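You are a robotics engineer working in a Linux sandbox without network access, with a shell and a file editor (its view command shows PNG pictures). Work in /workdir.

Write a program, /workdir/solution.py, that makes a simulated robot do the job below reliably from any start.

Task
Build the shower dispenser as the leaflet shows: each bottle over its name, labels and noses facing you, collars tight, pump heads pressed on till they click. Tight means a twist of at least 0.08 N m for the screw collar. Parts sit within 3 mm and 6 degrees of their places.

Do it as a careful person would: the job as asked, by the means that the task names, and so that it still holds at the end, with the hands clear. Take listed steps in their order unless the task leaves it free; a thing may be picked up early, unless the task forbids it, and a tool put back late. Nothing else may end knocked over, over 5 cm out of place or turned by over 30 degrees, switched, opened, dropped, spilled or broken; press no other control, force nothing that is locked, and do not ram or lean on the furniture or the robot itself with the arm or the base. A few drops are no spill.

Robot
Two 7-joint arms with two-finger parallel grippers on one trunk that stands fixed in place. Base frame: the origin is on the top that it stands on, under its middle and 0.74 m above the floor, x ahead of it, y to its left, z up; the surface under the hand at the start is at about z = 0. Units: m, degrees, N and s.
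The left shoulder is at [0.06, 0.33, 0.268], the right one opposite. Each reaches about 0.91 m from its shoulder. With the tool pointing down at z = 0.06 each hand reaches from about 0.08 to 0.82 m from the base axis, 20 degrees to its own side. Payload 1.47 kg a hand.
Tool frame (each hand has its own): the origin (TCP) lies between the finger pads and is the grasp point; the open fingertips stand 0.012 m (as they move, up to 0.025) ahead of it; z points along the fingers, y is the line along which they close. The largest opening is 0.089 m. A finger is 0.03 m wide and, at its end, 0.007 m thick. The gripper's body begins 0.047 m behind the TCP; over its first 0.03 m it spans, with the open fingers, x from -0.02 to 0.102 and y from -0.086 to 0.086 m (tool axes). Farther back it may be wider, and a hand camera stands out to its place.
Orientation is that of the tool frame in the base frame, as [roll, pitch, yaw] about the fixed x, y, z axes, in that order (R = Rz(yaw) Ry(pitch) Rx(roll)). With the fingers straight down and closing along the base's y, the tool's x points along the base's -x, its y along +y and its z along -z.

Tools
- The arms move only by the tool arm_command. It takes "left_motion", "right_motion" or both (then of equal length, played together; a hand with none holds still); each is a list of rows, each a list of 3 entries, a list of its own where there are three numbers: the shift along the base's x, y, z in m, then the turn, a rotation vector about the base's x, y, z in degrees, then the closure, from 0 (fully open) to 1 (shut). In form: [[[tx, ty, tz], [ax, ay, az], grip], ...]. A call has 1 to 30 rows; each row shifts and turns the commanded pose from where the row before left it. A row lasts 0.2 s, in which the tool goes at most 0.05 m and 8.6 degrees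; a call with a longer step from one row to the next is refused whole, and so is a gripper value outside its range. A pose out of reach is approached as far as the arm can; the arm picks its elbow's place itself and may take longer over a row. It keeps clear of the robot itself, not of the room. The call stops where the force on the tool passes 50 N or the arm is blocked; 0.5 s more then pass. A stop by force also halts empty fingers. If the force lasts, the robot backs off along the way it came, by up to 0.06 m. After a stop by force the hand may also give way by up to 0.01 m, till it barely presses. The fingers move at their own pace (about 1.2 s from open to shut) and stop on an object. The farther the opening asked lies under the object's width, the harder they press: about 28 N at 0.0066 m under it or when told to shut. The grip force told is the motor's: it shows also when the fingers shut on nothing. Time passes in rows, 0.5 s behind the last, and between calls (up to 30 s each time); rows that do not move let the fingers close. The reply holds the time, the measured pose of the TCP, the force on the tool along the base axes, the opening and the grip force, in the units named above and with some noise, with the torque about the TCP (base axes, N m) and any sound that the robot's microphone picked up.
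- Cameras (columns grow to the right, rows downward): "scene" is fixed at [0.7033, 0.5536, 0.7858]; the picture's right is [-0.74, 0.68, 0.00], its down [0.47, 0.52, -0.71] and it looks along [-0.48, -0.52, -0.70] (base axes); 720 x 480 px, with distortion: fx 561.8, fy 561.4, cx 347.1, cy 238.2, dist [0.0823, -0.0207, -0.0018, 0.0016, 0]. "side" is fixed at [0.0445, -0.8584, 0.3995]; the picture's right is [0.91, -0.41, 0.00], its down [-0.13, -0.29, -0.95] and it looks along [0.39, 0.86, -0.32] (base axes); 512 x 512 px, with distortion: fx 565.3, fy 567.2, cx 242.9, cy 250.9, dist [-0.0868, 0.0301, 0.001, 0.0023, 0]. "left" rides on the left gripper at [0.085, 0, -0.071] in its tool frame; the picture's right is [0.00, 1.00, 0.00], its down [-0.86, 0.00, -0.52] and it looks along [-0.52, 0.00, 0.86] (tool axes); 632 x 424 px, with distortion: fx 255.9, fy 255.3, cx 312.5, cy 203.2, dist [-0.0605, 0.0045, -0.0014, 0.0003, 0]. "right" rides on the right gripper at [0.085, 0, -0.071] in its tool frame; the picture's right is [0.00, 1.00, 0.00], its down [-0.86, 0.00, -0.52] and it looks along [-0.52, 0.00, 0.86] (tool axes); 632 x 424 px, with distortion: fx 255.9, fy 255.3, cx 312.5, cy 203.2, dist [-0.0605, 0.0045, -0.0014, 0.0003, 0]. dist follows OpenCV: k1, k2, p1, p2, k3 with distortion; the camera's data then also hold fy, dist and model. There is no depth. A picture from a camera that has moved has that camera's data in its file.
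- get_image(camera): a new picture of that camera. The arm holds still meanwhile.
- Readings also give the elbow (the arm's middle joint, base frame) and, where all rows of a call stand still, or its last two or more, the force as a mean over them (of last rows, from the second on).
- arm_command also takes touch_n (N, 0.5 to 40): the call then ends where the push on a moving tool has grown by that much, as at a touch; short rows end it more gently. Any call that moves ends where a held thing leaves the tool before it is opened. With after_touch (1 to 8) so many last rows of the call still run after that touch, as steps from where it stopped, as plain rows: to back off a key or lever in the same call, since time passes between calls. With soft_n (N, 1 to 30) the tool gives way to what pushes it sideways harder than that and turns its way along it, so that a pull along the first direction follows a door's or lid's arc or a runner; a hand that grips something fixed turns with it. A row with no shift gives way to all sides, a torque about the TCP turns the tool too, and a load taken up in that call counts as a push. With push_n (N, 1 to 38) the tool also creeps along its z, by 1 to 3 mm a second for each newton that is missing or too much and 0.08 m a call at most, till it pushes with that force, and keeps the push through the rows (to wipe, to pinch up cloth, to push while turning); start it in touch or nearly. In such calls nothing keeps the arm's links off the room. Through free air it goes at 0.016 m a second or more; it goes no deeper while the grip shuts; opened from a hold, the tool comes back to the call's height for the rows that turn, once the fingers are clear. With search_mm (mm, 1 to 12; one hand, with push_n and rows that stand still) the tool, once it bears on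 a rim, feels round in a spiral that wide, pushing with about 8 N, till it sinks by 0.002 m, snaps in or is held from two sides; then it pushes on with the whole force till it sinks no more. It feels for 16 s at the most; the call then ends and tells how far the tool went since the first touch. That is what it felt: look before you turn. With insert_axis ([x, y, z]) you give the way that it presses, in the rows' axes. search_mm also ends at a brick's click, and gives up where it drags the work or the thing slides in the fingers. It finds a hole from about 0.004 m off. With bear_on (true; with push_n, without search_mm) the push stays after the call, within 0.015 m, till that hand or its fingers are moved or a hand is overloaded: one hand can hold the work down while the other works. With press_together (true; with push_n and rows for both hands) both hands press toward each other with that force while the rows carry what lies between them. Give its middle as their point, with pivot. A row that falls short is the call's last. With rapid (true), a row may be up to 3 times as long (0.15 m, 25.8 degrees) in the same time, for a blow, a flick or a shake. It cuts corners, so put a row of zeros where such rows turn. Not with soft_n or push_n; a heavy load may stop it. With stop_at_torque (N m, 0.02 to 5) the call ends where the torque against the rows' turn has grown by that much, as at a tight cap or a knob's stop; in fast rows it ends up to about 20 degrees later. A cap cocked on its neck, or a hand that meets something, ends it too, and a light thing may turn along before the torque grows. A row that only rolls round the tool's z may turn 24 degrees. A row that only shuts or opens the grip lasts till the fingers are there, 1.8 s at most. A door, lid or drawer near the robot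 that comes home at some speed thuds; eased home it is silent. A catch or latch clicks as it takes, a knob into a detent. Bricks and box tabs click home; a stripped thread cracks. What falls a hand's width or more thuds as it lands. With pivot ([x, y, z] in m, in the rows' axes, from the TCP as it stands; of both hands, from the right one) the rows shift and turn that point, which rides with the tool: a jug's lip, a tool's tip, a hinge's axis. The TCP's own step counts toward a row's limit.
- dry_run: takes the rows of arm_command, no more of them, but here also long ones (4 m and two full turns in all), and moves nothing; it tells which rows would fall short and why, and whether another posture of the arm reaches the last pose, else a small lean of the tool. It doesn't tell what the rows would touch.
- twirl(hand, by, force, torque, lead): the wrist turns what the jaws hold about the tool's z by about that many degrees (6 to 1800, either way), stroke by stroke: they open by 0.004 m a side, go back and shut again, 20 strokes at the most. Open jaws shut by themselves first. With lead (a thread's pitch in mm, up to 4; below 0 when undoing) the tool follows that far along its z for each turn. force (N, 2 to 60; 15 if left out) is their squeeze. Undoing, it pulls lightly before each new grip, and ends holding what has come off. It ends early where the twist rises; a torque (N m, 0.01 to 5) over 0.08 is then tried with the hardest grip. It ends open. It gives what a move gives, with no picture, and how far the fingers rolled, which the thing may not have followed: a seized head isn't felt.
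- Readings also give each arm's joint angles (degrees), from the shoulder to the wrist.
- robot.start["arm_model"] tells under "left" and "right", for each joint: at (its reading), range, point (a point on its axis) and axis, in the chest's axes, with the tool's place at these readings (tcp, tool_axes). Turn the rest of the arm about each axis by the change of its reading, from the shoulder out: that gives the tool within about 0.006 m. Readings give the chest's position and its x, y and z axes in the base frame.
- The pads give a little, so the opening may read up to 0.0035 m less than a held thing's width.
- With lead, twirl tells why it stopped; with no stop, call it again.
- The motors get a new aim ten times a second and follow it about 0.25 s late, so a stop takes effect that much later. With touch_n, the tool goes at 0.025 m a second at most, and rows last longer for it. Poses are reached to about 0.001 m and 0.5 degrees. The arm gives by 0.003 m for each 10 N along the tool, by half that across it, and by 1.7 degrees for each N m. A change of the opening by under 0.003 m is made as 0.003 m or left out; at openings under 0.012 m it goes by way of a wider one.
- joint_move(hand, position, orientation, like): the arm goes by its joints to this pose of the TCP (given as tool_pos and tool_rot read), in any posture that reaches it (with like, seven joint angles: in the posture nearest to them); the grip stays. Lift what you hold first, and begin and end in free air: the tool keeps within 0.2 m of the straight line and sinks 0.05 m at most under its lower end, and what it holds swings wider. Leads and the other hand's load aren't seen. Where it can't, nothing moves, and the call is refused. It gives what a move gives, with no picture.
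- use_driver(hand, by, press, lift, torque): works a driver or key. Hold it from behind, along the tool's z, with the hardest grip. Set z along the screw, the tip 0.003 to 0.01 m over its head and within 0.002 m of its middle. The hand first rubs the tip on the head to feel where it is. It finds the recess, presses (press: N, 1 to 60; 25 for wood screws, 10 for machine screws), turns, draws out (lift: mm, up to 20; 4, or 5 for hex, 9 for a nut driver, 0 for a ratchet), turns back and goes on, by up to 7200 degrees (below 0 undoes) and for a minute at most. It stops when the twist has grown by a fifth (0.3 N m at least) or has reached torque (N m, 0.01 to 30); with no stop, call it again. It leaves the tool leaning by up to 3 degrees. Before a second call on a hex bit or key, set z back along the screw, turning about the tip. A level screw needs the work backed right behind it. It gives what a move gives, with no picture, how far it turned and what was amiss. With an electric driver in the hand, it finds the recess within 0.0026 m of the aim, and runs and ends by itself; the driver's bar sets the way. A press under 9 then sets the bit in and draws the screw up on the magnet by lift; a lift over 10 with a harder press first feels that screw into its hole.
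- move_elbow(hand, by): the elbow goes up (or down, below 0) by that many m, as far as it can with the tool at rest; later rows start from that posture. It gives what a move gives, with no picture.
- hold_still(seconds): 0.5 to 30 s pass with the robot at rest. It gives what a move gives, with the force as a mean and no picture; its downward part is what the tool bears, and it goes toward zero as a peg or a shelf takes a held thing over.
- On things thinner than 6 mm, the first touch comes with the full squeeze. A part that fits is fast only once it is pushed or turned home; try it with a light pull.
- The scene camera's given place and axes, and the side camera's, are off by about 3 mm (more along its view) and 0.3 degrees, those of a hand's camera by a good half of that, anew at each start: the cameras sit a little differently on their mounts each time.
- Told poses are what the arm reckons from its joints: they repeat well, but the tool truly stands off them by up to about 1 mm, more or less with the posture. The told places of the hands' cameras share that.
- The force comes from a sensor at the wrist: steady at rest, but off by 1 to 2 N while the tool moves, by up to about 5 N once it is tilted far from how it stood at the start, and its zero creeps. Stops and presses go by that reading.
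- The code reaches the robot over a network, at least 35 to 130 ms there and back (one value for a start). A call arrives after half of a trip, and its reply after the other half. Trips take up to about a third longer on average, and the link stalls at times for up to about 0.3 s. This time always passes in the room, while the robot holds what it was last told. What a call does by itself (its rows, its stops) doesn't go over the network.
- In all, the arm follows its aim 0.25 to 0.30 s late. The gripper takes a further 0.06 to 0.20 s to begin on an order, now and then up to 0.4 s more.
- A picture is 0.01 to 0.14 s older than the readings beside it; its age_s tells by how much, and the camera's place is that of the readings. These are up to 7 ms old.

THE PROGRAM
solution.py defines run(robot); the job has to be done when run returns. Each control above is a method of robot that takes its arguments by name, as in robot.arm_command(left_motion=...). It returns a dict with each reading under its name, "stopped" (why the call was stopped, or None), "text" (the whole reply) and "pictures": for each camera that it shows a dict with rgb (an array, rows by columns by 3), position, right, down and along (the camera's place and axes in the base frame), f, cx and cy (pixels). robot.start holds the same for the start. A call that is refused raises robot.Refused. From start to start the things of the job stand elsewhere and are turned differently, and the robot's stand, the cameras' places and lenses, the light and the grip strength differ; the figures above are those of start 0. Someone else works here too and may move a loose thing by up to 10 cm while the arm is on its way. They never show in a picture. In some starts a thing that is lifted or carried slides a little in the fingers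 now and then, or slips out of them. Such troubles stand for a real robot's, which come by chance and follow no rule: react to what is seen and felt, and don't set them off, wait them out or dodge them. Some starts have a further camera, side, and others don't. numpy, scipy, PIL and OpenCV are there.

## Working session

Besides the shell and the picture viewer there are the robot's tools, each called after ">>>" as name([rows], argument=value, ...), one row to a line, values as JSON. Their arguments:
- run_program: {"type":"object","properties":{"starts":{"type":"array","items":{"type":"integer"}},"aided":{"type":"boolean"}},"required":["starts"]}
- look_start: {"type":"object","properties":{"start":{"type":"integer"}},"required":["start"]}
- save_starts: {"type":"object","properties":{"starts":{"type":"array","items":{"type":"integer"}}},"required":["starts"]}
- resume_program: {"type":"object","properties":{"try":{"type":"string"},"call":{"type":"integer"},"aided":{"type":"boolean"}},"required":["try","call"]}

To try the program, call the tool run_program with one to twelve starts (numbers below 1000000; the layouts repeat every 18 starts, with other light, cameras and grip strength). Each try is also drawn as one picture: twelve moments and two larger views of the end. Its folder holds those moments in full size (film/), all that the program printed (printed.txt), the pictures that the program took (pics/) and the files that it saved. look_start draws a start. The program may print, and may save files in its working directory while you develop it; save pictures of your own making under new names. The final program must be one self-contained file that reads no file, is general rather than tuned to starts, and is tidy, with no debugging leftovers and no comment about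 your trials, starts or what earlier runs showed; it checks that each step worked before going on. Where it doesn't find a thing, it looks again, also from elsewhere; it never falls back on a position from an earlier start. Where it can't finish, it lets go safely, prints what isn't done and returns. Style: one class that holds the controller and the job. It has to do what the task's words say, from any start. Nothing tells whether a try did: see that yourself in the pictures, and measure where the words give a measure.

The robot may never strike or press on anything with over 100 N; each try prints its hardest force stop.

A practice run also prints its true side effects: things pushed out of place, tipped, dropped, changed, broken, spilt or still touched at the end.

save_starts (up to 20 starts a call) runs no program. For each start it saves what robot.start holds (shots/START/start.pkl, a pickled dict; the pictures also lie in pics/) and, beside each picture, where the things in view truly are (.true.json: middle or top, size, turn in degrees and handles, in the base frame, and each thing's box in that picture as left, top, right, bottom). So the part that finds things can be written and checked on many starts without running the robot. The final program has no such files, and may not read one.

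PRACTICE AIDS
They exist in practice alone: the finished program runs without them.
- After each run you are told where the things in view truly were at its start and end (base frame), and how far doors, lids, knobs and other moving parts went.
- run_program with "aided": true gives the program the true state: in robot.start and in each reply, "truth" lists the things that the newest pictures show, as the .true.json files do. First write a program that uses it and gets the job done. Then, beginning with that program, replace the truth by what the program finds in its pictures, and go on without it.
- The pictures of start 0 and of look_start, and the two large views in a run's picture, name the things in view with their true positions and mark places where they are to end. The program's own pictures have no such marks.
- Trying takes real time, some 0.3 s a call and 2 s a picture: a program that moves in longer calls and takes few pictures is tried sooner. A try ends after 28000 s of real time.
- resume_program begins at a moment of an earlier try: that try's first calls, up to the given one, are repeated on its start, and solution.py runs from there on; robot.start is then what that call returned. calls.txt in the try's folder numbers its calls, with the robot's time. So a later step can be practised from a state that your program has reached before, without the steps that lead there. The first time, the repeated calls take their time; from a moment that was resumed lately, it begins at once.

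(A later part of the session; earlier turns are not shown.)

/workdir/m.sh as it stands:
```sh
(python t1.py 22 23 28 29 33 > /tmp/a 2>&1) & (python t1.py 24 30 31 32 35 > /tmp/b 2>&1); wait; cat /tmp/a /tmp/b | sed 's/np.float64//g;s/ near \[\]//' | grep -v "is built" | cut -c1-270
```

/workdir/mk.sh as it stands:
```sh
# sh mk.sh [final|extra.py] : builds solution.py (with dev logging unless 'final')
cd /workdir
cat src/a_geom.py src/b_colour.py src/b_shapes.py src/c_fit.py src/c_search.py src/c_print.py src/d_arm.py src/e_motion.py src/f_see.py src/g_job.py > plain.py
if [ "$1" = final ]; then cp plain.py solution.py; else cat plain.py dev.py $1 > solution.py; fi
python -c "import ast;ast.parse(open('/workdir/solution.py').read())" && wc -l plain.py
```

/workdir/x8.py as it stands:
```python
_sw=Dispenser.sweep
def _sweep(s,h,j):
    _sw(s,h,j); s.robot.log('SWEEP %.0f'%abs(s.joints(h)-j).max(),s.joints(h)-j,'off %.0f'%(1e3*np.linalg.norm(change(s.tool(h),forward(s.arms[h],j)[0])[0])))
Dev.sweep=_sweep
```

```bash
cd /workdir && for r in 152:327 155:474 157:334; do R=025_start${r%:*}; n=${r#*:}; awk -v a=$((n-14)) -v b=$((n+60)) '$1>=a && $1<=b' runs/$R/log.txt | grep -v " \. \(joint\|picture\)" | grep "collar\|way_to\|o 0.0\|o 3[0-9]\.\|o 2[0-9]\." | cut -c1-170 | head -14; echo; done; grep -n "collar" src/b_shapes.py src/d_arm.py src/a_geom.py; grep -c "didn't get hold of a collar" runs/02[0-5]*/log.txt | grep -v ":0"
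```

```text
 317   680  < study cpu2 collar [ 374.2 -258.8   18.2] y-89.6 t0.0 q0.34 ERR [ 0.2  0.2 -0.8] dy0.0 truetilt 0 
 317   680  < way_to_grip cpu3 way(right fin=True open=0.056 cost=3.3 dir=[ 0.   1.7 -9.8])
 317   680  > take collar [ 374.2 -258.8   18.2] y-89.6 t0.0 q0.34 way(right fin=True open=0.056 cost=3.3 dir=[ 0.   1.7 -9.8])
 322   696   < measure d [-0.  -0.3 -0. ] [-0. -0.  0.] q0.44 collar [ 374.1 -259.1   18.2] y-89.5 t0.0 q0.34 ERR [ 0.1 -0.1 -0.8] dy0.0 truetilt 0
 325   706   . arm_c r  p [ 369.6 -259.1   41.5] F [ 0.6  0.2 -0.9] o 0.0  
 327   710   !! take the right hand didn't get hold of a collar
 355   755   < adopt cpu0 collar [ 429.1 -294.    18.4] y-35.9 t0.5 q0.45 ERR [ 0.1  0.  -0.6] dy0.0 truetilt 0 
 355   755  > study collar [ 429.1 -294.    18.4] y-35.9 t0.5 q0.45
 361   782  < study cpu2 collar [ 429.3 -294.    18.3] y-30.2 t0.0 q0.49 ERR [ 0.3 -0.  -0.7] dy0.0 truetilt 0 
 361   782  < way_to_grip cpu39 
 361   782  > study collar [ 369.2 -330.4   18.8] y-127.6 t5.4 q0.48
 371   826  < study cpu2 collar [ 369.6 -329.8   18.1] y-122.6 t0.0 q0.50 ERR [-0.4  0.2 -0.9] dy0.0 truetilt 0 
 371   826  < way_to_grip cpu2 way(right fin=True open=0.056 cost=2.3 dir=[-1.7  0.4 -9.8])
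 371   826  > take collar [ 369.6 -329.8   18.1] y-122.6 t0.0 q0.50 way(right fin=True open=0.056 cost=2.3 dir=[-1.7  0.4 -9.8])

 463  1173  < study cpu2 collar [ 290.8 -128.2   18.6] y11.0 t0.0 q0.54 ERR [-0.2  0.8 -0.4] dy0.0 truetilt 0 
 463  1173  < way_to_grip cpu3 way(right fin=True open=0.056 cost=3.2 dir=[ 3.3 -0.9 -9.4])
 463  1173  > take collar [ 290.8 -128.2   18.6] y11.0 t0.0 q0.54 way(right fin=True open=0.056 cost=3.2 dir=[ 3.3 -0.9 -9.4])
 468  1188   < measure d [-0.1  0.2 -0. ] [-0. -0. -0.] q0.47 collar [ 290.7 -127.9   18.6] y11.0 t0.0 q0.54 ERR [-0.3  1.1 -0.4] dy0.0 truetilt 0
 472  1199   . arm_c r  p [ 283.8 -127.4   42.3] F [ 0.3 -0.7  0. ] o 0.0  
 474  1203   !! take the right hand didn't get hold of a collar
 503  1254   < adopt cpu0 collar [ 233.7 -164.9   19.7] y-47.6 t2.1 q0.56 ERR [0.7 0.1 0.7] dy0.0 truetilt 0 
 503  1254  > study collar [ 233.7 -164.9   19.7] y-47.6 t2.1 q0.56
 513  1287  < study cpu2 collar [ 233.4 -164.3   18.6] y163.1 t0.0 q0.58 ERR [ 0.4  0.7 -0.4] dy0.0 truetilt 0 
 513  1287  < way_to_grip cpu1 way(right fin=True open=0.056 cost=0.8 dir=[ -0.  -0. -10.])
 513  1287  > take collar [ 233.4 -164.3   18.6] y163.1 t0.0 q0.58 way(right fin=True open=0.056 cost=0.8 dir=[ -0.  -0. -10.])
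 517  1300   < measure d [-0.  -0.2 -0. ] [ 0. -0.  0.] q0.52 collar [ 233.4 -164.4   18.6] y163.1 t0.0 q0.58 ERR [ 0.4  0.6 -0.4] dy0.0 truetilt 0
 521  1310   . arm_c r  p [ 233.2 -164.8   38.6] F [ 0.4 -0.9  1. ] o 32.0  
 522  1311   . arm_c r  p [ 233.3 -164.7   51.4] F [ 0.5 -0.5  0.3] o 32.0  

 322   713  < study cpu2 collar [ 389.7 -182.1   18.7] y101.0 t0.0 q0.48 ERR [-0.3 -0.1 -0.3] dy0.0 truetilt 0 
 322   713  < way_to_grip cpu3 way(right fin=True open=0.056 cost=3.2 dir=[-0.9 -3.3 -9.4])
 322   713  > take collar [ 389.7 -182.1   18.7] y101.0 t0.0 q0.48 way(right fin=True open=0.056 cost=3.2 dir=[-0.9 -3.3 -9.4])
 327   728   < measure d [-0.3  0.1 -0.1] [ 0. -0.  0.] q0.40 collar [ 389.4 -182.1   18.7] y101.0 t0.0 q0.48 ERR [-0.6 -0.1 -0.3] dy0.0 truetilt 0
 332   739   . arm_c r  p [ 382.6 -181.7   42.1] F [-0.2 -0.1  0.2] o 0.0  
 334   743   !! take the right hand didn't get hold of a collar
 363   789   < adopt cpu0 collar [ 324.7 -209.    18.8] y36.9 t1.1 q0.53 ERR [-0.3  0.  -0.2] dy0.0 truetilt 0 
 363   789  > study collar [ 324.7 -209.    18.8] y36.9 t1.1 q0.53
 374   823  < study cpu2 collar [ 324.7 -208.6   18.6] y34.1 t0.0 q0.44 ERR [-0.3  0.4 -0.4] dy0.0 truetilt 0 
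 374   823  < way_to_grip cpu3 way(right fin=True open=0.048 cost=1.7 dir=[ -0.  -0. -10.])
 374   823  > take collar [ 324.7 -208.6   18.6] y34.1 t0.0 q0.44 way(right fin=True open=0.048 cost=1.7 dir=[ -0.  -0. -10.])
 377   834   < measure d [-0.2  0.1 -0. ] [-0.  0. -0.] q0.43 collar [ 324.5 -208.6   18.6] y34.1 t0.0 q0.44 ERR [-0.5  0.4 -0.4] dy0.0 truetilt 0
 380   843   . arm_c r  p [ 324.6 -208.5   37.8] F [-0.2 -0.2  0.3] o 31.2  
 381   844   . arm_c r  p [ 324.3 -208.9   49.4] F [-0.1 -0.1  0. ] o 31.2  

src/b_shapes.py:41:    "collar": shape([solid("gold", ring(0, 15.7), ring(21.5, 15.7), ring(23, 14.5))],
src/b_shapes.py:69:    "collar": [("gold", 0.032, ANY, 7), ("dark", 0.02, (0.02, 0.032), 4)], "head": [("black", 0.024, ANY, 7)],
src/d_arm.py:83:    "collar": grips(True, 0, 32, [(0, 0, 15)], (12, 9, 6, 3), ROUND, LEANS)
src/d_arm.py:153:    for kinds, wanted in ((("collar", "head"), 0.11), (BOTTLES + ("leaflet",), 0.07)):
src/a_geom.py:1:"""Builds the shower dispenser: holder, bottles, locking bar, pumps, collars and pump heads.
runs/020_start78/log.txt:1
runs/022_start106/log.txt:2
runs/025_start152/log.txt:1
runs/025_start155/log.txt:1
runs/025_start157/log.txt:1
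```

```bash
cd /workdir && awk '$1>=371' runs/025_start152/log.txt | grep "study collar\|way_to\|> take\|rake\|set_down\|!!" | cut -c1-150 | head -14; sh mk.sh x8.py; timeout 570 sh m.sh | grep -v '^  '
```

```text
 371   826  < way_to_grip cpu2 way(right fin=True open=0.056 cost=2.3 dir=[-1.7  0.4 -9.8])
 371   826  > take collar [ 369.6 -329.8   18.1] y-122.6 t0.0 q0.50 way(right fin=True open=0.056 cost=2.3 dir=[-1.7  0.4 -9.8])
 414   985  > study collar [ 385.5 -421.1   18. ] y-64.7 t2.8 q0.51
 426  1006  < way_to_grip cpu3 way(right fin=True open=0.056 cost=2.9 dir=[-3.3  0.9 -9.4])
 426  1006  > take collar [ 385.  -421.8   17.8] y163.9 t0.0 q0.56 way(right fin=True open=0.056 cost=2.9 dir=[-3.3  0.9 -9.4])
 467  1162  > study collar [ 429.3 -294.    18.3] y-30.2 t0.0 q0.49
 475  1176  < way_to_grip cpu40 way(left fin=False open=0.038 cost=31.7 dir=[ 5.2 -0.5 -8.6])
 475  1176  > take collar [ 429.4 -293.9   18.4] y10.3 t0.0 q0.52 way(left fin=False open=0.038 cost=31.7 dir=[ 5.2 -0.5 -8.6])
 485  1228  > set_down left
 495  1248  > study collar [241.1   0.7  11.5] y70.1 t0.4 q0.52
 507  1265  < way_to_grip cpu0 way(left fin=True open=0.056 cost=0.6 dir=[ -0.   0. -10.])
 507  1265  > take collar [241.6   0.5  10.5] y-17.3 t0.0 q0.46 way(left fin=True open=0.056 cost=0.6 dir=[ -0.   0. -10.])
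 559  1441  < way_to_grip cpu0 way(right fin=True open=0.048 cost=0.5 dir=[  0.   0. -10.])
 559  1441  > take head [ 302.5 -275.    17.5] y-90.3 t0.0 q0.66 way(right fin=True open=0.048 cost=0.5 dir=[  0.   0. -10.])
2053 plain.py
Traceback (most recent call last):
AttributeError: 'types.SimpleNamespace' object has no attribute 'inward'
Traceback (most recent call last):
AttributeError: 'types.SimpleNamespace' object has no attribute 'inward'
```

```bash
cd /workdir && grep -n "def " mock.py | head -40; cat m.sh; cat src/a_geom.py; cut -c1-160 src/b_colour.py
```

```text
5:    def __init__(s):
7:    def put(s,h,T,j):
9:    def tool(s,h):
11:    def arm_command(s,**k):
18:    def joint_move(s,hand,position,orientation,like):
20:    def twirl(s,**k): s.now['stopped']='twist'; s.t+=60; return s.now
23:    def picture(s,h): s.robot.t+=2; return Record(hand=h,camera=s.tool(h)@shift(CAMERA_PLACE),arms=[])
24:    def measure(s,t,*a,**k):
27:    def check_load(s,*a,**k): pass
28:    def survey(s):
35:    def study(s,p): s.circle(p); s.say+=" ?"*(p.kind in ("collar","head") and not any(t.done for t in s.things)); p.sure=p.kind not in BOTTLES or p.pose[2,2]>.9
36:    def close_on(s,h,p,w): s.robot.width=w.grip.width; Dispenser.close_on(s,h,p,w); s.robot.width=0; s.robot.width=min(w.grip.width,.013)
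37:    def let_go(s,h):
39:    def slide_holder(s,path):
41:    def way_to_grip(s,p):
43:    def set_down(s,h):
(python t1.py 22 23 28 29 33 > /tmp/a 2>&1) & (python t1.py 24 30 31 32 35 > /tmp/b 2>&1); wait; cat /tmp/a /tmp/b | sed 's/np.float64//g;s/ near \[\]//' | grep -v "is built" | cut -c1-270
"""Builds the shower dispenser: holder, bottles, locking bar, pumps, collars and pump heads.

Every thing is modelled as a few convex solids. The same solids give the outlines that are fitted to
the hand cameras' pictures and the clearances by which grasps and paths are chosen.
"""
import functools
import itertools
from types import SimpleNamespace as Record

import cv2
import numpy as np
from scipy import ndimage
from scipy.spatial import ConvexHull
from scipy.spatial.transform import Rotation

MM = 0.001
HANDS = ("left", "right")
X, Y, Z = np.eye(3)


def shift(*offset):
    """Transform that moves by a vector."""
    frame = np.eye(4)
    frame[:3, 3] = np.ravel(offset)
    return frame


def turn(axis, degrees=1.0):
    """Transform that turns about an axis through the origin."""
    frame = np.eye(4)
    frame[:3, :3] = cv2.Rodrigues(np.asarray(axis, float) * np.radians(degrees))[0]
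    return frame


def inverse(frame):
    return np.linalg.inv(frame)


def carry(frame, points):
    """Points, given in a frame, in the axes that the frame is given in."""
    return np.asarray(points) @ frame[:3, :3].T + frame[:3, 3]


def unit(vectors):
    return vectors / np.maximum(np.linalg.norm(vectors, axis=-1, keepdims=True), 1e-12)


def angle(a, b):
    return np.degrees(np.arccos(np.clip(unit(a) @ unit(b), -1, 1)))


def foremost(points, direction):
    """The middle of those points that lie farthest along a direction."""
    ahead = points @ unit(direction)
    return points[ahead > ahead.max() - 0.002].mean(0)


def wrap(degrees):
    return (degrees + 180) % 360 - 180


def heading(vector):
    return np.degrees(np.arctan2(vector[1], vector[0]))


def change(start, end):
    """Shift (m) and rotation vector (degrees) from one frame to another."""
    spin = Rotation.from_matrix(end[:3, :3] @ start[:3, :3].T).as_rotvec(degrees=True)
    return end[:3, 3] - start[:3, 3], spin


def alike(first, second, distance, degrees):
    offset, spin = change(first, second)
    return np.linalg.norm(offset) <= distance and np.linalg.norm(spin) <= degrees


def moved(frame, offset=(0, 0, 0), spin=(0, 0, 0)):
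    """A frame shifted along the base axes and turned about its own origin."""
    result = turn(spin) @ frame
    result[:3, 3] = frame[:3, 3] + offset
    return result


def upright(frame):
    """The frame with its z axis set plumb."""
    plumb = moved(frame, spin=unit(np.cross(frame[:3, 2], Z)) * angle(frame[:3, 2], Z))
    return shift(frame[:3, 3]) @ turn(Z, heading(plumb[:3, 0]))


def down(yaw, pitch=0.0):
    """Tool axes with the fingers down, the camera looking toward the yaw, tipped forward by the pitch."""
    return turn(Z, yaw) @ turn(Y, 180 - pitch)


def along(origin, direction):
    """A frame at a point with its z axis in a direction."""
    return shift(origin) @ turn(unit(np.cross(Z, direction) + 1e-9 * X), angle(Z, direction))


def ring(z, a, b=None, corner=0.0, x=0.0, y=0.0):
    """Level circle of radius a, or rectangle of half sides a and b, from millimetres."""
    if b is None:
        b = corner = a
    step = 15 if a == corner else 30
    cos, sin = (f(np.radians(np.arange(step / 2, 360, step))) for f in (np.cos, np.sin))
    across, along = [np.sign(w) * (half - corner) + 1.005 * corner * w for w, half in ((cos, a), (sin, b))]
    return np.unique(np.c_[across + x, along + y, np.full(len(cos), z)], axis=0) * MM


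def hoop(y, z, radius, tilt):
    """Circle about a point in the plane x = 0, tipped about x by some degrees."""
    return carry(shift(0, y * MM, z * MM) @ turn(X, tilt), ring(0, radius))


def solid(colour, *rings):
    """Convex hull of some rings."""
    corners = np.vstack(rings)
    hull = ConvexHull(corners)
    middle = (corners.min(0) + corners.max(0)) / 2
    return Record(colour=colour, corners=corners, middle=middle, faces=corners[hull.simplices], area=hull.area,
                  planes=np.unique(hull.equations.round(7), axis=0),
                  radius=np.linalg.norm(corners - middle, axis=1).max())


def strew(piece, count):
    """Points spread over a solid's faces, most of them near its edges."""
    chance = np.random.default_rng(0)
    faces = piece.faces
    area = np.linalg.norm(np.cross(faces[:, 1] - faces[:, 0], faces[:, 2] - faces[:, 0]), axis=1)
    picked = faces[np.searchsorted(np.cumsum(area), (np.arange(count) + 0.5) / count * area.sum())]
    return np.einsum("nk,nkj->nj", chance.dirichlet((0.3, 0.3, 0.3), count), picked)


def prism(colour, z0, z1, *section, **place):
    return solid(colour, ring(z0, *section, **place), ring(z1, *section, **place))


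def mouth(rim, facing=Z):
    """Rim of a dark opening, seen from the side that it faces."""
    return Record(colour="hole", corners=rim, middle=rim.mean(0), facing=facing)


def shape(solids, mouths=(), symmetry=1):
    corners = np.vstack([s.corners for s in solids])
    middle = (corners.min(0) + corners.max(0)) / 2
    skin = np.vstack([corners] + [strew(s, int(np.clip(s.area / 0.008 ** 2, 10, 300))) for s in solids])
    return Record(solids=solids, mouths=list(mouths), symmetry=symmetry, corners=corners, skin=skin,
                  middle=middle, radius=np.linalg.norm(corners - middle, axis=1).max())


COLOURS = {
    "green": (-1.6, -12.3, 3.3, 6.4, -1.4, -0.0, -13.2, -10.3, -12.7, -12.4),
    "cream": (-2.0, 1.2, 5.2, 9.2, -9.1, -4.6, -5.4, -3.1, -8.7, -13.7),
    "brown": (-6.6, 10.6, -13.9, 4.1, 6.8, -0.9, 2.2, 5.7, 16.5, -6.3),
    "gold": (-11.7, -7.2, -1.5, 3.3, 7.0, 9.1, 1.4, 2.7, -7.5, 13.5),
    "black": (1.2, 0.0, -8.2, -9.7, -5.5, -3.8, -6.8, 8.2, -1.8, -3.6),
    "slate": (2.0, -4.3, -11.1, -4.8, -3.8, -4.0, -3.2, 11.4, -2.1, -3.2),
    "wood": (-5.0, 7.9, -13.7, 8.4, -2.6, 2.1, -0.9, 16.3, -0.5, 11.1),
    "board": (-3.0, 10.2, -8.3, -2.3, -4.3, -23.8, -2.0, 30.1, 16.0, -11.7),
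    "white": (0.4, -0.8, 2.3, 3.0, -3.7, -18.6, -3.4, 0.2, 0.1, -17.7),
}


def colour_maps(image):
    """For each colour of the job, how likely (0 to 255) each pixel is to have it."""
    total = image.sum(2) + 45
    a, b = 10 * (image[..., 0] - image[..., 1]) / total, 10 * (image[..., 1] - image[..., 2]) / total
    c = np.sqrt(image.mean(2) / 64) - 1.3
    terms = np.stack([np.ones_like(a), a, b, c, a * a, b * b, c * c, a * b, a * c, b * c], -1)
    logits = terms @ np.array(list(COLOURS.values()) + [(0,) * 10], np.float32).T
    odds = np.exp(logits - logits.max(2, keepdims=True))
    odds /= odds.sum(2, keepdims=True)
    maps = {name: odds[..., index] for index, name in enumerate(COLOURS)}
    maps["white"] = maps["cream"] = maps["white"] + maps["cream"]
    maps["black"] = maps["slate"] = maps["black"] + maps["slate"]
    maps["gaudy"] = np.clip((image[..., 0] - 1.4 * image[..., 2]) / 80, 0, 1)
    light = image.mean(2) + 10
    maps["dark"] = np.maximum(maps["black"], np.clip(3 - 3.3 * light / cv2.GaussianBlur(light, (0, 0), 6), 0, 1))
    return {name: (255 * chance).astype(np.uint8) for name, chance in maps.items()}
```

```bash
cd /workdir && cat src/b_shapes.py src/d_arm.py
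```

```text
def bottle_shape(colour):
    body = solid(colour, ring(0, 21, 21, 5), ring(3, 23, 23, 7), ring(96, 23, 23, 7), ring(102, 20, 20, 8),
                 ring(107, 13))
    return shape([body, prism(colour, 106, 135, 10.8)], [mouth(ring(135, 8.5))], symmetry=4)


@functools.cache
def hand_shape(opening):
    """Gripper and wrist in the tool frame, at an opening in whole millimetres."""
    half, tip = opening / 2, fingertip(opening * MM) / MM
    pieces = []
    for side in (1, -1):
        pieces += [
            solid("black", ring(tip, 15, 3.5, y=side * (half + 3.5)), ring(tip - 10, 15, 3.5, y=side * (half + 3.5)),
                  ring(tip - 24, 15, 7.5, y=side * (half + 7.5)), ring(tip - 37, 15, 7.5, y=side * (half + 7.5))),
            solid("black", ring(tip - 37, 15, 8, y=side * (half + 9)), ring(tip - 61, 15, 16, y=side * (half + 20)),
                  ring(tip - 76, 8, 26, y=side * (half + 24)))]
    pieces += [solid("white", ring(-46, 21, 40), ring(-59, 27, 54), ring(-90, 33, 55), ring(-150, 40, 55, 30)),
               prism("white", -125, -79, 18, 21, x=-44), prism("black", -106, -60, 22, 18, x=93),
               solid("black", ring(-128, 12, 12, x=42), ring(-85, 12, 12, x=80)),
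               prism("white", -188, -150, 41, 58, 38), prism("white", -300, -185, 46)]
    return shape(pieces)


def fingertip(opening):
    """How far the fingertips stand ahead of the TCP."""
    return np.sqrt(0.055 ** 2 - (opening / 2 - 0.009) ** 2) - 0.030


BOTTLES = ("green", "cream", "brown")
POCKETS = np.array([-66, 0, 66])
SHAPES = {
    "holder": shape([prism("slate", 0, 35, 125, 45, 1)]
                    + [prism("steel", z0, z1, r, x=x) for x in (-110, 110) for z0, z1, r in ((35, 121, 6), (121, 135, 4))],
                    [mouth(ring(35, 24, 24, x=x)) for x in POCKETS], symmetry=2),
    **{colour: bottle_shape(colour) for colour in BOTTLES},
    "bar": shape([prism("wood", 0, 8, 122, 20)], [mouth(ring(8, 12.2, x=x)) for x in POCKETS]
                 + [mouth(ring(8, 4.8, x=x)) for x in (-110, 110)], symmetry=2),
    "pump": shape([prism("black", 2, 14, 7), prism("black", 14, 32.7, 3.75), prism("white", 0, 2, 11),
                   prism("white", -30, 0, 7.5), prism("white", -118, -30, 2.5)], symmetry=0),
    "collar": shape([solid("gold", ring(0, 15.7), ring(21.5, 15.7), ring(23, 14.5))],
                    [mouth(ring(23, 7.5)), mouth(ring(0, 14.3), -Z)], symmetry=0),
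    "head": shape([solid("black", ring(13.4, 12), ring(20.8, 12), ring(22, 10.8)), prism("black", 0, 13.4, 8.3),
                   solid("black", hoop(-10, 17.1, 3.4, 90), hoop(-35.4, 16.3, 3.6, 115)),
                   solid("black", hoop(-35.4, 16.3, 3.6, 115), hoop(-40, 10.6, 3.4, 141))], [mouth(ring(0, 4.2), -Z)]),
    "bottle board": shape([prism("board", 0, 8, 135, 80)]
                          + [prism("wood", 8, 16, 3, 26, x=x, y=-45) for x in (-33, 33)]),
    "pump board": shape([prism("board", 0, 8, 95, 100), prism("wood", 120, 130, 90, 20, y=70)]
                        + [prism("wood", 8, 120, 5, 20, x=x, y=70) for x in (-85, 85)]
                        + [prism("peg", 8, 18, 3, x=x, y=-52) for x in (-55, 0, 55)]),
    "leaflet": shape([solid("white", *(ring(z, 70, 2, x=x, y=0.715 * z - 95.5) for z in heights))
                      for x in (0, -140, 140) for heights in ((90, 178), (2, 90), (178, 265))]
                     + [prism("white", 0, 3, 210, 96)]),
    "column": shape([prism("white", 0, 15, 66), prism("white", 15, 200, 55), prism("white", 200, 350, 66)]),
    "berth": shape([prism("white", 0, 350, 115)]),
    "limb": shape([prism("white", -60, 340, 60)]),
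    "mast": shape([prism("white", 0, 45, 48), prism("black", 45, 130, 56), prism("black", 130, 800, 28)]),
}
FLAT = ("holder", "bottle board", "pump board", "leaflet")
DARK_IN_PLACES = ("black", "slate", "steel", "wood", "gold", "white") + BOTTLES
LOOK_ALIKE = {"black": DARK_IN_PLACES, "dark": DARK_IN_PLACES, "slate": ("black",), "cream": ("white", "wood"), "white": ("cream",)}
CHANCE = np.random.default_rng(1)
LOW, ANY = (0.02,), (0.015, 0.03, 0.05, 0.075, 0.11)
SIGNS = {
    "leaflet": [("white", 0.15, (0.03, 0.08), 4)], "holder": [("slate", 0.09, LOW, 2)],
    "pump board": [("board", 0.14, LOW, 6)], "bottle board": [("board", 0.1, LOW, 6)],
    "bar": [("dark", 0.024, (0.01, 0.022), 8)], "green": [("green", 0.046, ANY, 2)], "brown": [("brown", 0.046, ANY, 4)],
    "cream": [("cream", 0.046, ANY, 6), ("dark", 0.017, (0.138,), 3)], "pump": [("black", 0.014, ANY, 6)],
    "collar": [("gold", 0.032, ANY, 7), ("dark", 0.02, (0.02, 0.032), 4)], "head": [("black", 0.024, ANY, 7)],
}
TABLE = ((0.06, 0.76), (-0.62, 0.62))


def project(view, points):
    """Pixel places of points in a view."""
    local = carry(view.inward, points)
    flat = local[..., :2] / np.maximum(local[..., 2:], 1e-3)
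    x, y = flat[..., 0], flat[..., 1]
    square = np.minimum(x * x + y * y, 3.0)
    k1, k2, p1, p2, k3 = view.dist
    gain = 1 + square * (k1 + square * (k2 + square * k3)) + 2 * (p1 * y + p2 * x)
    return (flat * gain[..., None] + square[..., None] * np.array([p2, p1])) * view.focal + view.centre


def in_picture(view, pixels, border=2):
    return ((pixels > border) & (pixels < np.array(view.image.shape[1::-1]) - 1 - border)).all(-1)


def sample(image, pixels):
    """Image values at a table of pixel places."""
    return cv2.remap(image, pixels.astype(np.float32), None, cv2.INTER_LINEAR,
                     borderMode=cv2.BORDER_REPLICATE).astype(np.float32)


def pierce(piece, origin, rays):
    """At which multiple of each ray it enters a solid; infinite where it misses."""
    depth = np.full(len(rays), np.inf)
    toward = piece.middle - origin
    along = unit(rays) @ toward
    close = (toward @ toward - along ** 2 < piece.radius ** 2) & (along > -piece.radius)
    if close.any():
        slope = rays[close] @ piece.planes[:, :3].T + 1e-15
        cross = -(piece.planes[:, :3] @ origin + piece.planes[:, 3]) / slope
        enter, leave = np.where(slope < 0, cross, 0).max(1), np.where(slope > 0, cross, np.inf).min(1)
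        depth[close] = np.where((enter < leave) & (enter > 0), enter, np.inf)
    return depth


def blocked(eye, points, things):
    """Which points some things hide from an eye."""
    hidden = np.zeros(len(points), bool)
    for thing in things:
        frame = inverse(thing.pose)
        for piece in thing.shape.solids:
            hidden |= pierce(piece, carry(frame, eye), (points - eye) @ frame[:3, :3].T) < 0.99
    return hidden


def in_sight(thing, view, others):
    """Which share of a thing a view can show."""
    skin = carry(thing.pose, thing.shape.skin)
    return np.mean(in_picture(view, project(view, skin)) & ~blocked(view.camera[:3, 3], skin, others + view.arms))


def gap(things, points, reach=0.03):
    """Distance of each point from the nearest thing, up to the reach; below zero inside."""
    distance = np.full(len(points), reach)
    for thing in things:
        local = carry(inverse(thing.pose), points)
        near = np.flatnonzero(np.linalg.norm(local - thing.shape.middle, axis=1) < thing.shape.radius + reach)
        for piece in thing.shape.solids if len(near) else ():
            close = near[np.linalg.norm(local[near] - piece.middle, axis=1) < piece.radius + reach]
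            outside = (local[close] @ piece.planes[:, :3].T + piece.planes[:, 3]).max(1, initial=-1)
            distance[close] = np.minimum(distance[close], outside)
    return distance


def clearance(movers, obstacles, reach=0.03):
    """Least distance of some things from other things and from the table, which they may brush; up to the reach."""
    least = reach
    for mover in movers:
        skin = carry(mover.pose, mover.shape.skin)
        least = min(least, skin[:, 2].min() + 0.0015)
        for other in obstacles:
            if np.linalg.norm(middle_of(other) - middle_of(mover)) < other.shape.radius + mover.shape.radius + least:
                ahead = gap([other], skin, reach).min()
                least = min(least, ahead)
                if ahead < reach:
                    least = min(least, gap([mover], carry(other.pose, other.shape.skin), reach).min())
            if least < -0.004:
                return least
    return least


def middle_of(thing):
    return carry(thing.pose, thing.shape.middle)


def outline(thing, view, others):
    """Points on a thing's visible outline: place, outward direction in the picture, colour inside."""
    to_camera = view.inward @ thing.pose
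    eye = inverse(to_camera)[:3, 3]
    pieces = thing.shape.solids + [m for m in thing.shape.mouths if unit(eye - m.middle) @ m.facing > 0.25]
    points, normals, owners = [], [], []
    for index, piece in enumerate(pieces):
        local = carry(to_camera, piece.corners)
        if local[:, 2].min() < 0.01:
            continue
        flat = local[:, :2] / local[:, 2:] * view.focal
        order = cv2.convexHull(flat.astype(np.float32), returnPoints=False).ravel()
        order = np.r_[order, order[0]]
        sides = np.diff(flat[order], axis=0)
        run = np.r_[0, np.cumsum(np.linalg.norm(sides, axis=1))]
        count = int(np.clip(run[-1] / 3, 6, 110))
        at = np.interp((np.arange(count) + 0.5) / count * run[-1], run, np.arange(len(run)))
        side = at.astype(int)
        first, second = piece.corners[order[side]], piece.corners[order[side + 1]]
        points.append(first + (second - first) * (at - side)[:, None])
        normals.append(unit(sides[side][:, ::-1] * [1, -1]))
        owners.append(np.full(count, index))
    if not points:
        return np.zeros((0, 3)), np.zeros((0, 2)), np.zeros(0, str)
    points, normals, owners = carry(thing.pose, np.vstack(points)), np.vstack(normals), np.concatenate(owners)
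    colours = np.array([piece.colour for piece in pieces])[owners]
    local = carry(view.inward, points)
    beside = local + 1.5 * np.c_[normals / view.focal, np.zeros(len(local))] * local[:, 2:]
    keep = in_picture(view, project(view, points), 5)
    for other in [thing] + others:
        frame = inverse(view.inward @ other.pose)
        for index, piece in enumerate(other.shape.solids):
            depth = pierce(piece, frame[:3, 3], beside @ frame[:3, :3].T)
            hidden = (depth < 0.985) | (np.isfinite(depth) & (colours == piece.colour))
            keep &= ~hidden | ((owners == index) & (other is thing))
    return points[keep], normals[keep], colours[keep]


def partner(hand):
    return HANDS[1 - HANDS.index(hand)]


def arm_model(start, hand):
    model = start["arm_model"][hand]
    chest, tool = shift(start["chest position"]), shift(model["tcp"])
    chest[:3, :3], tool[:3, :3] = np.transpose(start["chest axes"]), np.transpose(model["tool_axes"])
    return Record(at=np.array(model["at"]), limits=np.array(model["range"]), points=carry(chest, model["point"]),
                  axes=unit(model["axis"] @ chest[:3, :3].T), tool=chest @ tool)


def forward(arm, joints):
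    """The tool's pose and each joint's point and axis at some joint angles."""
    frame, points, axes = np.eye(4), [], []
    for point, axis, by in zip(arm.points, arm.axes, joints - arm.at):
        points.append(carry(frame, point))
        axes.append(frame[:3, :3] @ axis)
        step = turn(axis, by)
        step[:3, 3] = point - step[:3, :3] @ point
        frame = frame @ step
    return frame @ arm.tool, np.array(points), np.array(axes)


def forearm(points, axes):
    return new_thing("limb", along(points[5], axes[4] * (axes[4] @ (points[3] - points[5]))))


def posture(arm, goal, near=None):
    """Joint angles for a tool pose, near the given ones or else with the elbow up; None if there are none."""
    if near is None:
        joints = np.array([heading(goal[:3, 3] - arm.points[0]) * arm.axes[0, 2], -10, 0, 125, 0, 60, 0.0])
        frame, _, axes = forward(arm, joints)
        joints[6] = heading([frame[:3, 0] @ goal[:3, 0], np.cross(frame[:3, 0], goal[:3, 0]) @ axes[6]])
    else:
        joints = near.copy()
    ease = np.array([1, 1, 0.15, 1, 1, 1, 1])
    for _ in range(50):
        frame, points, axes = forward(arm, joints)
        offset, spin = change(frame, goal)
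        error = np.r_[offset, 0.3 * np.radians(spin)]
        if np.linalg.norm(error) < 5e-4:
            joints = wrap(joints) if near is None else joints
            spare = np.minimum(joints - arm.limits[:, 0], arm.limits[:, 1] - joints)
            return joints if (spare > (8, 5, 5, 4, 8, 5, 8)).all() and joints[3] > 25 else None
        slopes = np.vstack([np.cross(axes, frame[:3, 3] - points).T, 0.3 * axes.T]) * ease
        step = np.degrees(ease * (slopes.T @ np.linalg.solve(slopes @ slopes.T + 2e-4 * np.eye(6), error)))
        joints = joints + step * min(1, 30 / np.abs(step).max())
    return None


def ways_up(tool):
    """Directions in which a tool may rise: straight up, back along its fingers, or out from the robot."""
    return Z, Z - 1.4 * tool[:3, 2] * (1, 1, 0), Z + 0.7 * X


def grips(final, cost, width, contacts, bites, closings, tilts=(0,), asides=(0,)):
    """Ways to grip a part across its axis, from millimetres and degrees; the first of each kind are the best.

    The bite is how far the fingertips reach past the place of contact. A final grip is one that the part
    can be fitted with.
    """
    ways = []
    for place, bite, closing, tilt, aside in itertools.product(contacts, bites, closings, tilts, asides):
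        contact = shift(np.array(place) * MM) @ down(closing - 90, tilt)
        ways.append(Record(final=final, rest=None, width=width * MM, contact=contact,
                           frame=contact @ shift(aside * MM, 0, bite * MM - fingertip(width * MM)),
                           cost=cost + (place != contacts[0]) + (bites[0] - bite) / 6 + abs(aside) / 20))
    return ways


ROUND, SQUARE, LEANS = range(0, 360, 15), range(0, 360, 90), range(-30, 31, 10)
STEEP, FROM_BELOW = (-55, -42, 42, 55), (*range(70, 140, 15), 160, 180, -160, *range(-70, -140, -15))
BAR_PLACES = [(x, 0, 4) for x in (0, -66, 66)]
GRIPS = {
    **dict.fromkeys(BOTTLES, grips(True, 0, 46, [(0, 0, 100)], (23,), (90, 270), (0, 12, -12))
                    + grips(False, 0, 46, [(0, 0, 100)], (23,), (0, 180))
                    + grips(False, 1, 46, [(0, 0, z) for z in (70, 85, 55)], (9, 3, -6), SQUARE, (30, -30, *STEEP))
                    + grips(False, 4, 46, [(0, 0, 82)], (12, -2), SQUARE, (70, -70, 80, -80, 90, -90))),
    "bar": grips(True, 0, 40, BAR_PLACES, (9, 6.5, 4.5, 2.3, 1.3, 0.3), (90, 270), LEANS[1:-1])
    + grips(True, 1, 40, BAR_PLACES, (0,), (90, 270), (30, -30, 38, -38)),
    "pump": grips(True, 0, 14, [(0, 0, 9)], (4.5,), ROUND) + grips(False, 0, 15, [(0, 0, -16)], (4, 1), ROUND, FROM_BELOW, (0, 4, -4)),
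    "collar": grips(True, 0, 32, [(0, 0, 15)], (12, 9, 6, 3), ROUND, LEANS)
    + grips(False, 0, 32, [(0, 0, 18)], (5, 2), ROUND, STEEP)
    + grips(False, 0, 32, [(0, 0, 5)], (5, 2), ROUND, FROM_BELOW, (0, 9, -9)),
    "head": grips(True, 0, 24, [(0, 0, 17)], (13, 9, 6, 3.5), (0, 180), LEANS)
    + grips(True, 0.5, 24, [(0, 0, 17)], (8, 3.5), (20, -20, 160, 200), LEANS)
    + grips(False, 0, 24, [(0, 0, 17)], (4, 1), (0, 20, 40, -20, -40, 180, 160, 140, 200, 220), (*LEANS, *STEEP), (0, 8, -8))
    + grips(False, 0, 16, [(0, 0, 5)], (4.5, 2), ROUND, FROM_BELOW, (0, 6, -6, 10, -10)),
}
PINCH_LEANS = [*itertools.product((0, 15, -15, 28, -28, 40, -40), (0, 15, -15, 28, -28), (0,)), (52, 0, 0), (-52, 0, 0),
               (-63, 0, 0), *itertools.product((9, -9), (0, 9, -9), (9, -9))]
ACROSS = (90, -90, 75, -75, 105, -105, 60, -60, 120, -120)
LONG_PINCHES = {
    **dict.fromkeys(BOTTLES, grips(False, 12, 46, [(0, 0, z) for z in (55, 35, 75, 18, 90)], (9, -4, -12), SQUARE, ACROSS)
                    + grips(False, 18, 21.6, [(0, 0, 122)], (8, 3), ROUND, ACROSS[:6])),
    "bar": grips(False, 12, 40, [(x, 0, 4) for x in (95, -95, 117, -117)], (6.5, 2.3, 0), (90, 270), LEANS),
    "pump": [grip for width, z in ((15, -20), (7.5, 31), (5, -52), (5, -80), (5, -108))
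             for grip in grips(False, 12 + abs(z) / 30, width, [(0, 0, z)], (3, 1), ROUND, ACROSS[:6])],
}


def pinches(part):
    """Rough grips on a part, whichever way it lies: good enough to lay it down elsewhere."""
    rest = moved(part.pose, -np.r_[middle_of(part)[:2], carry(part.pose, part.shape.corners)[:, 2].min()])
    if part.kind in LONG_PINCHES:
        return [Record(**{**vars(grip), "rest": rest}) for grip in LONG_PINCHES[part.kind]]
    ways = []
    level = shift(part.shape.middle * Z) @ inverse(moved(rest, -rest[:3, 3])) @ turn(Z, heading(rest[:3, 2]))
    for closing, (pitch, roll, aside) in itertools.product(range(10, 360, 20), PINCH_LEANS):
        yaw, pitch, roll = (closing, pitch, roll) + bool(part.failures) * CHANCE.uniform(-1, 1, 3) * (10, 6, 4)
        axes = level @ down(yaw, pitch) @ turn(X, roll) @ shift(np.clip(aside - pitch / 4, -10, 10) * MM, 0, 0)
        local = carry(inverse(axes), part.shape.skin)
        _, span, depth = local[abs(local[:, 0]) < 0.017].T
        width, contact = np.ptp(span), axes @ shift(0, (span.min() + span.max()) / 2, 0)
        needed = max(depth[abs(span - end) < 0.001].min() for end in (span.min(), span.max()))
        ways += [Record(final=False, rest=rest, width=width, contact=contact, cost=5 + (width - bite) / 0.003 + abs(aside) / 9,
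                        frame=contact @ shift(0, 0, bite - fingertip(width)))
                 for bite in (0.005, 0.002, -0.002, -0.004) if width < 0.036 and bite > min(needed + 0.003, 0.001)]
    return ways


def lift_of(part):
    """How far a part has to be lifted straight up to come free."""
    return 0.135 if part.kind == "pump" else 0.012


def floor_room(things, points):
    """How far points lie from the footprints of some things."""
    cell, corner = 0.004, np.array([-0.1, -0.6])
    taken = np.zeros((225, 300), np.uint8)
    taken[0, 0] = 1
    for thing in things:
        for piece in thing.shape.solids:
            footprint = ((carry(thing.pose, piece.corners)[:, :2] - corner) / cell).round().astype(np.int32)
            cv2.fillConvexPoly(taken, cv2.convexHull(footprint[:, ::-1].copy()), 1)
    room = cell * (ndimage.distance_transform_edt(1 - taken) - ndimage.distance_transform_edt(taken))
    return ndimage.map_coordinates(room, np.moveaxis((points - corner) / cell, -1, 0), order=1, cval=-1)


def slide_path(holder, obstacles):
    """Poses by which the holder slides, with the most room, till it stands well with its names to the robot."""
    steps, yaws = np.arange(-12, 13) * 0.015, FACING + np.arange(0, 360, 10)
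    places = holder.pose[:2, 3] + np.stack(np.meshgrid(steps, steps, indexing="ij"), -1)
    spots = np.stack(np.meshgrid(np.linspace(-0.125, 0.125, 15), np.linspace(-0.045, 0.045, 5), 0), -1).reshape(-1, 3)
    covered = np.array([places[:, :, None] + carry(turn(Z, yaw), spots)[:, :2] for yaw in yaws])
    least = floor_room(obstacles, covered).min(-1)
    beyond = np.maximum(abs(places - (0.36, 0)) - (0.05, 0.08), 0).sum(-1)
    price = 1 + (np.maximum(0.025 - least, 0) / 0.006) ** 2 + 100 * np.maximum(beyond - 0.08, 0)
    price[:, (0, -1)] = price[:, :, (0, -1)] = np.inf
    ending = np.full(price.shape, np.inf)
    ending[0] = 300 * beyond + 150 * np.maximum(0.05 - least[0], 0)
    for kinds, wanted in ((("collar", "head"), 0.11), (BOTTLES + ("leaflet",), 0.07)):
        room = floor_room([thing for thing in obstacles if thing.kind in kinds], covered[0]).min(-1)
        ending[0] += (np.maximum(wanted - room, 0) / 0.012) ** 2
    moves = [sign * axis for axis in np.eye(3, dtype=int) for sign in (1, -1)]
    total = ending
    for _ in range(80):
        total = np.minimum.reduce([total] + [np.roll(total + price, -move, (0, 1, 2)) for move in moves])
    path = [np.array([round((heading(holder.pose[:3, 0]) - FACING) / 10) % 36, 12, 12])]
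    while total[tuple(path[-1])] < ending[tuple(path[-1])]:
        path.append(min(((path[-1] + move) % price.shape for move in moves),
                        key=lambda node: total[tuple(node)] + price[tuple(node)]))
    return [shift(*places[i, j], 0) @ turn(Z, yaws[k]) for k, i, j in path]
```

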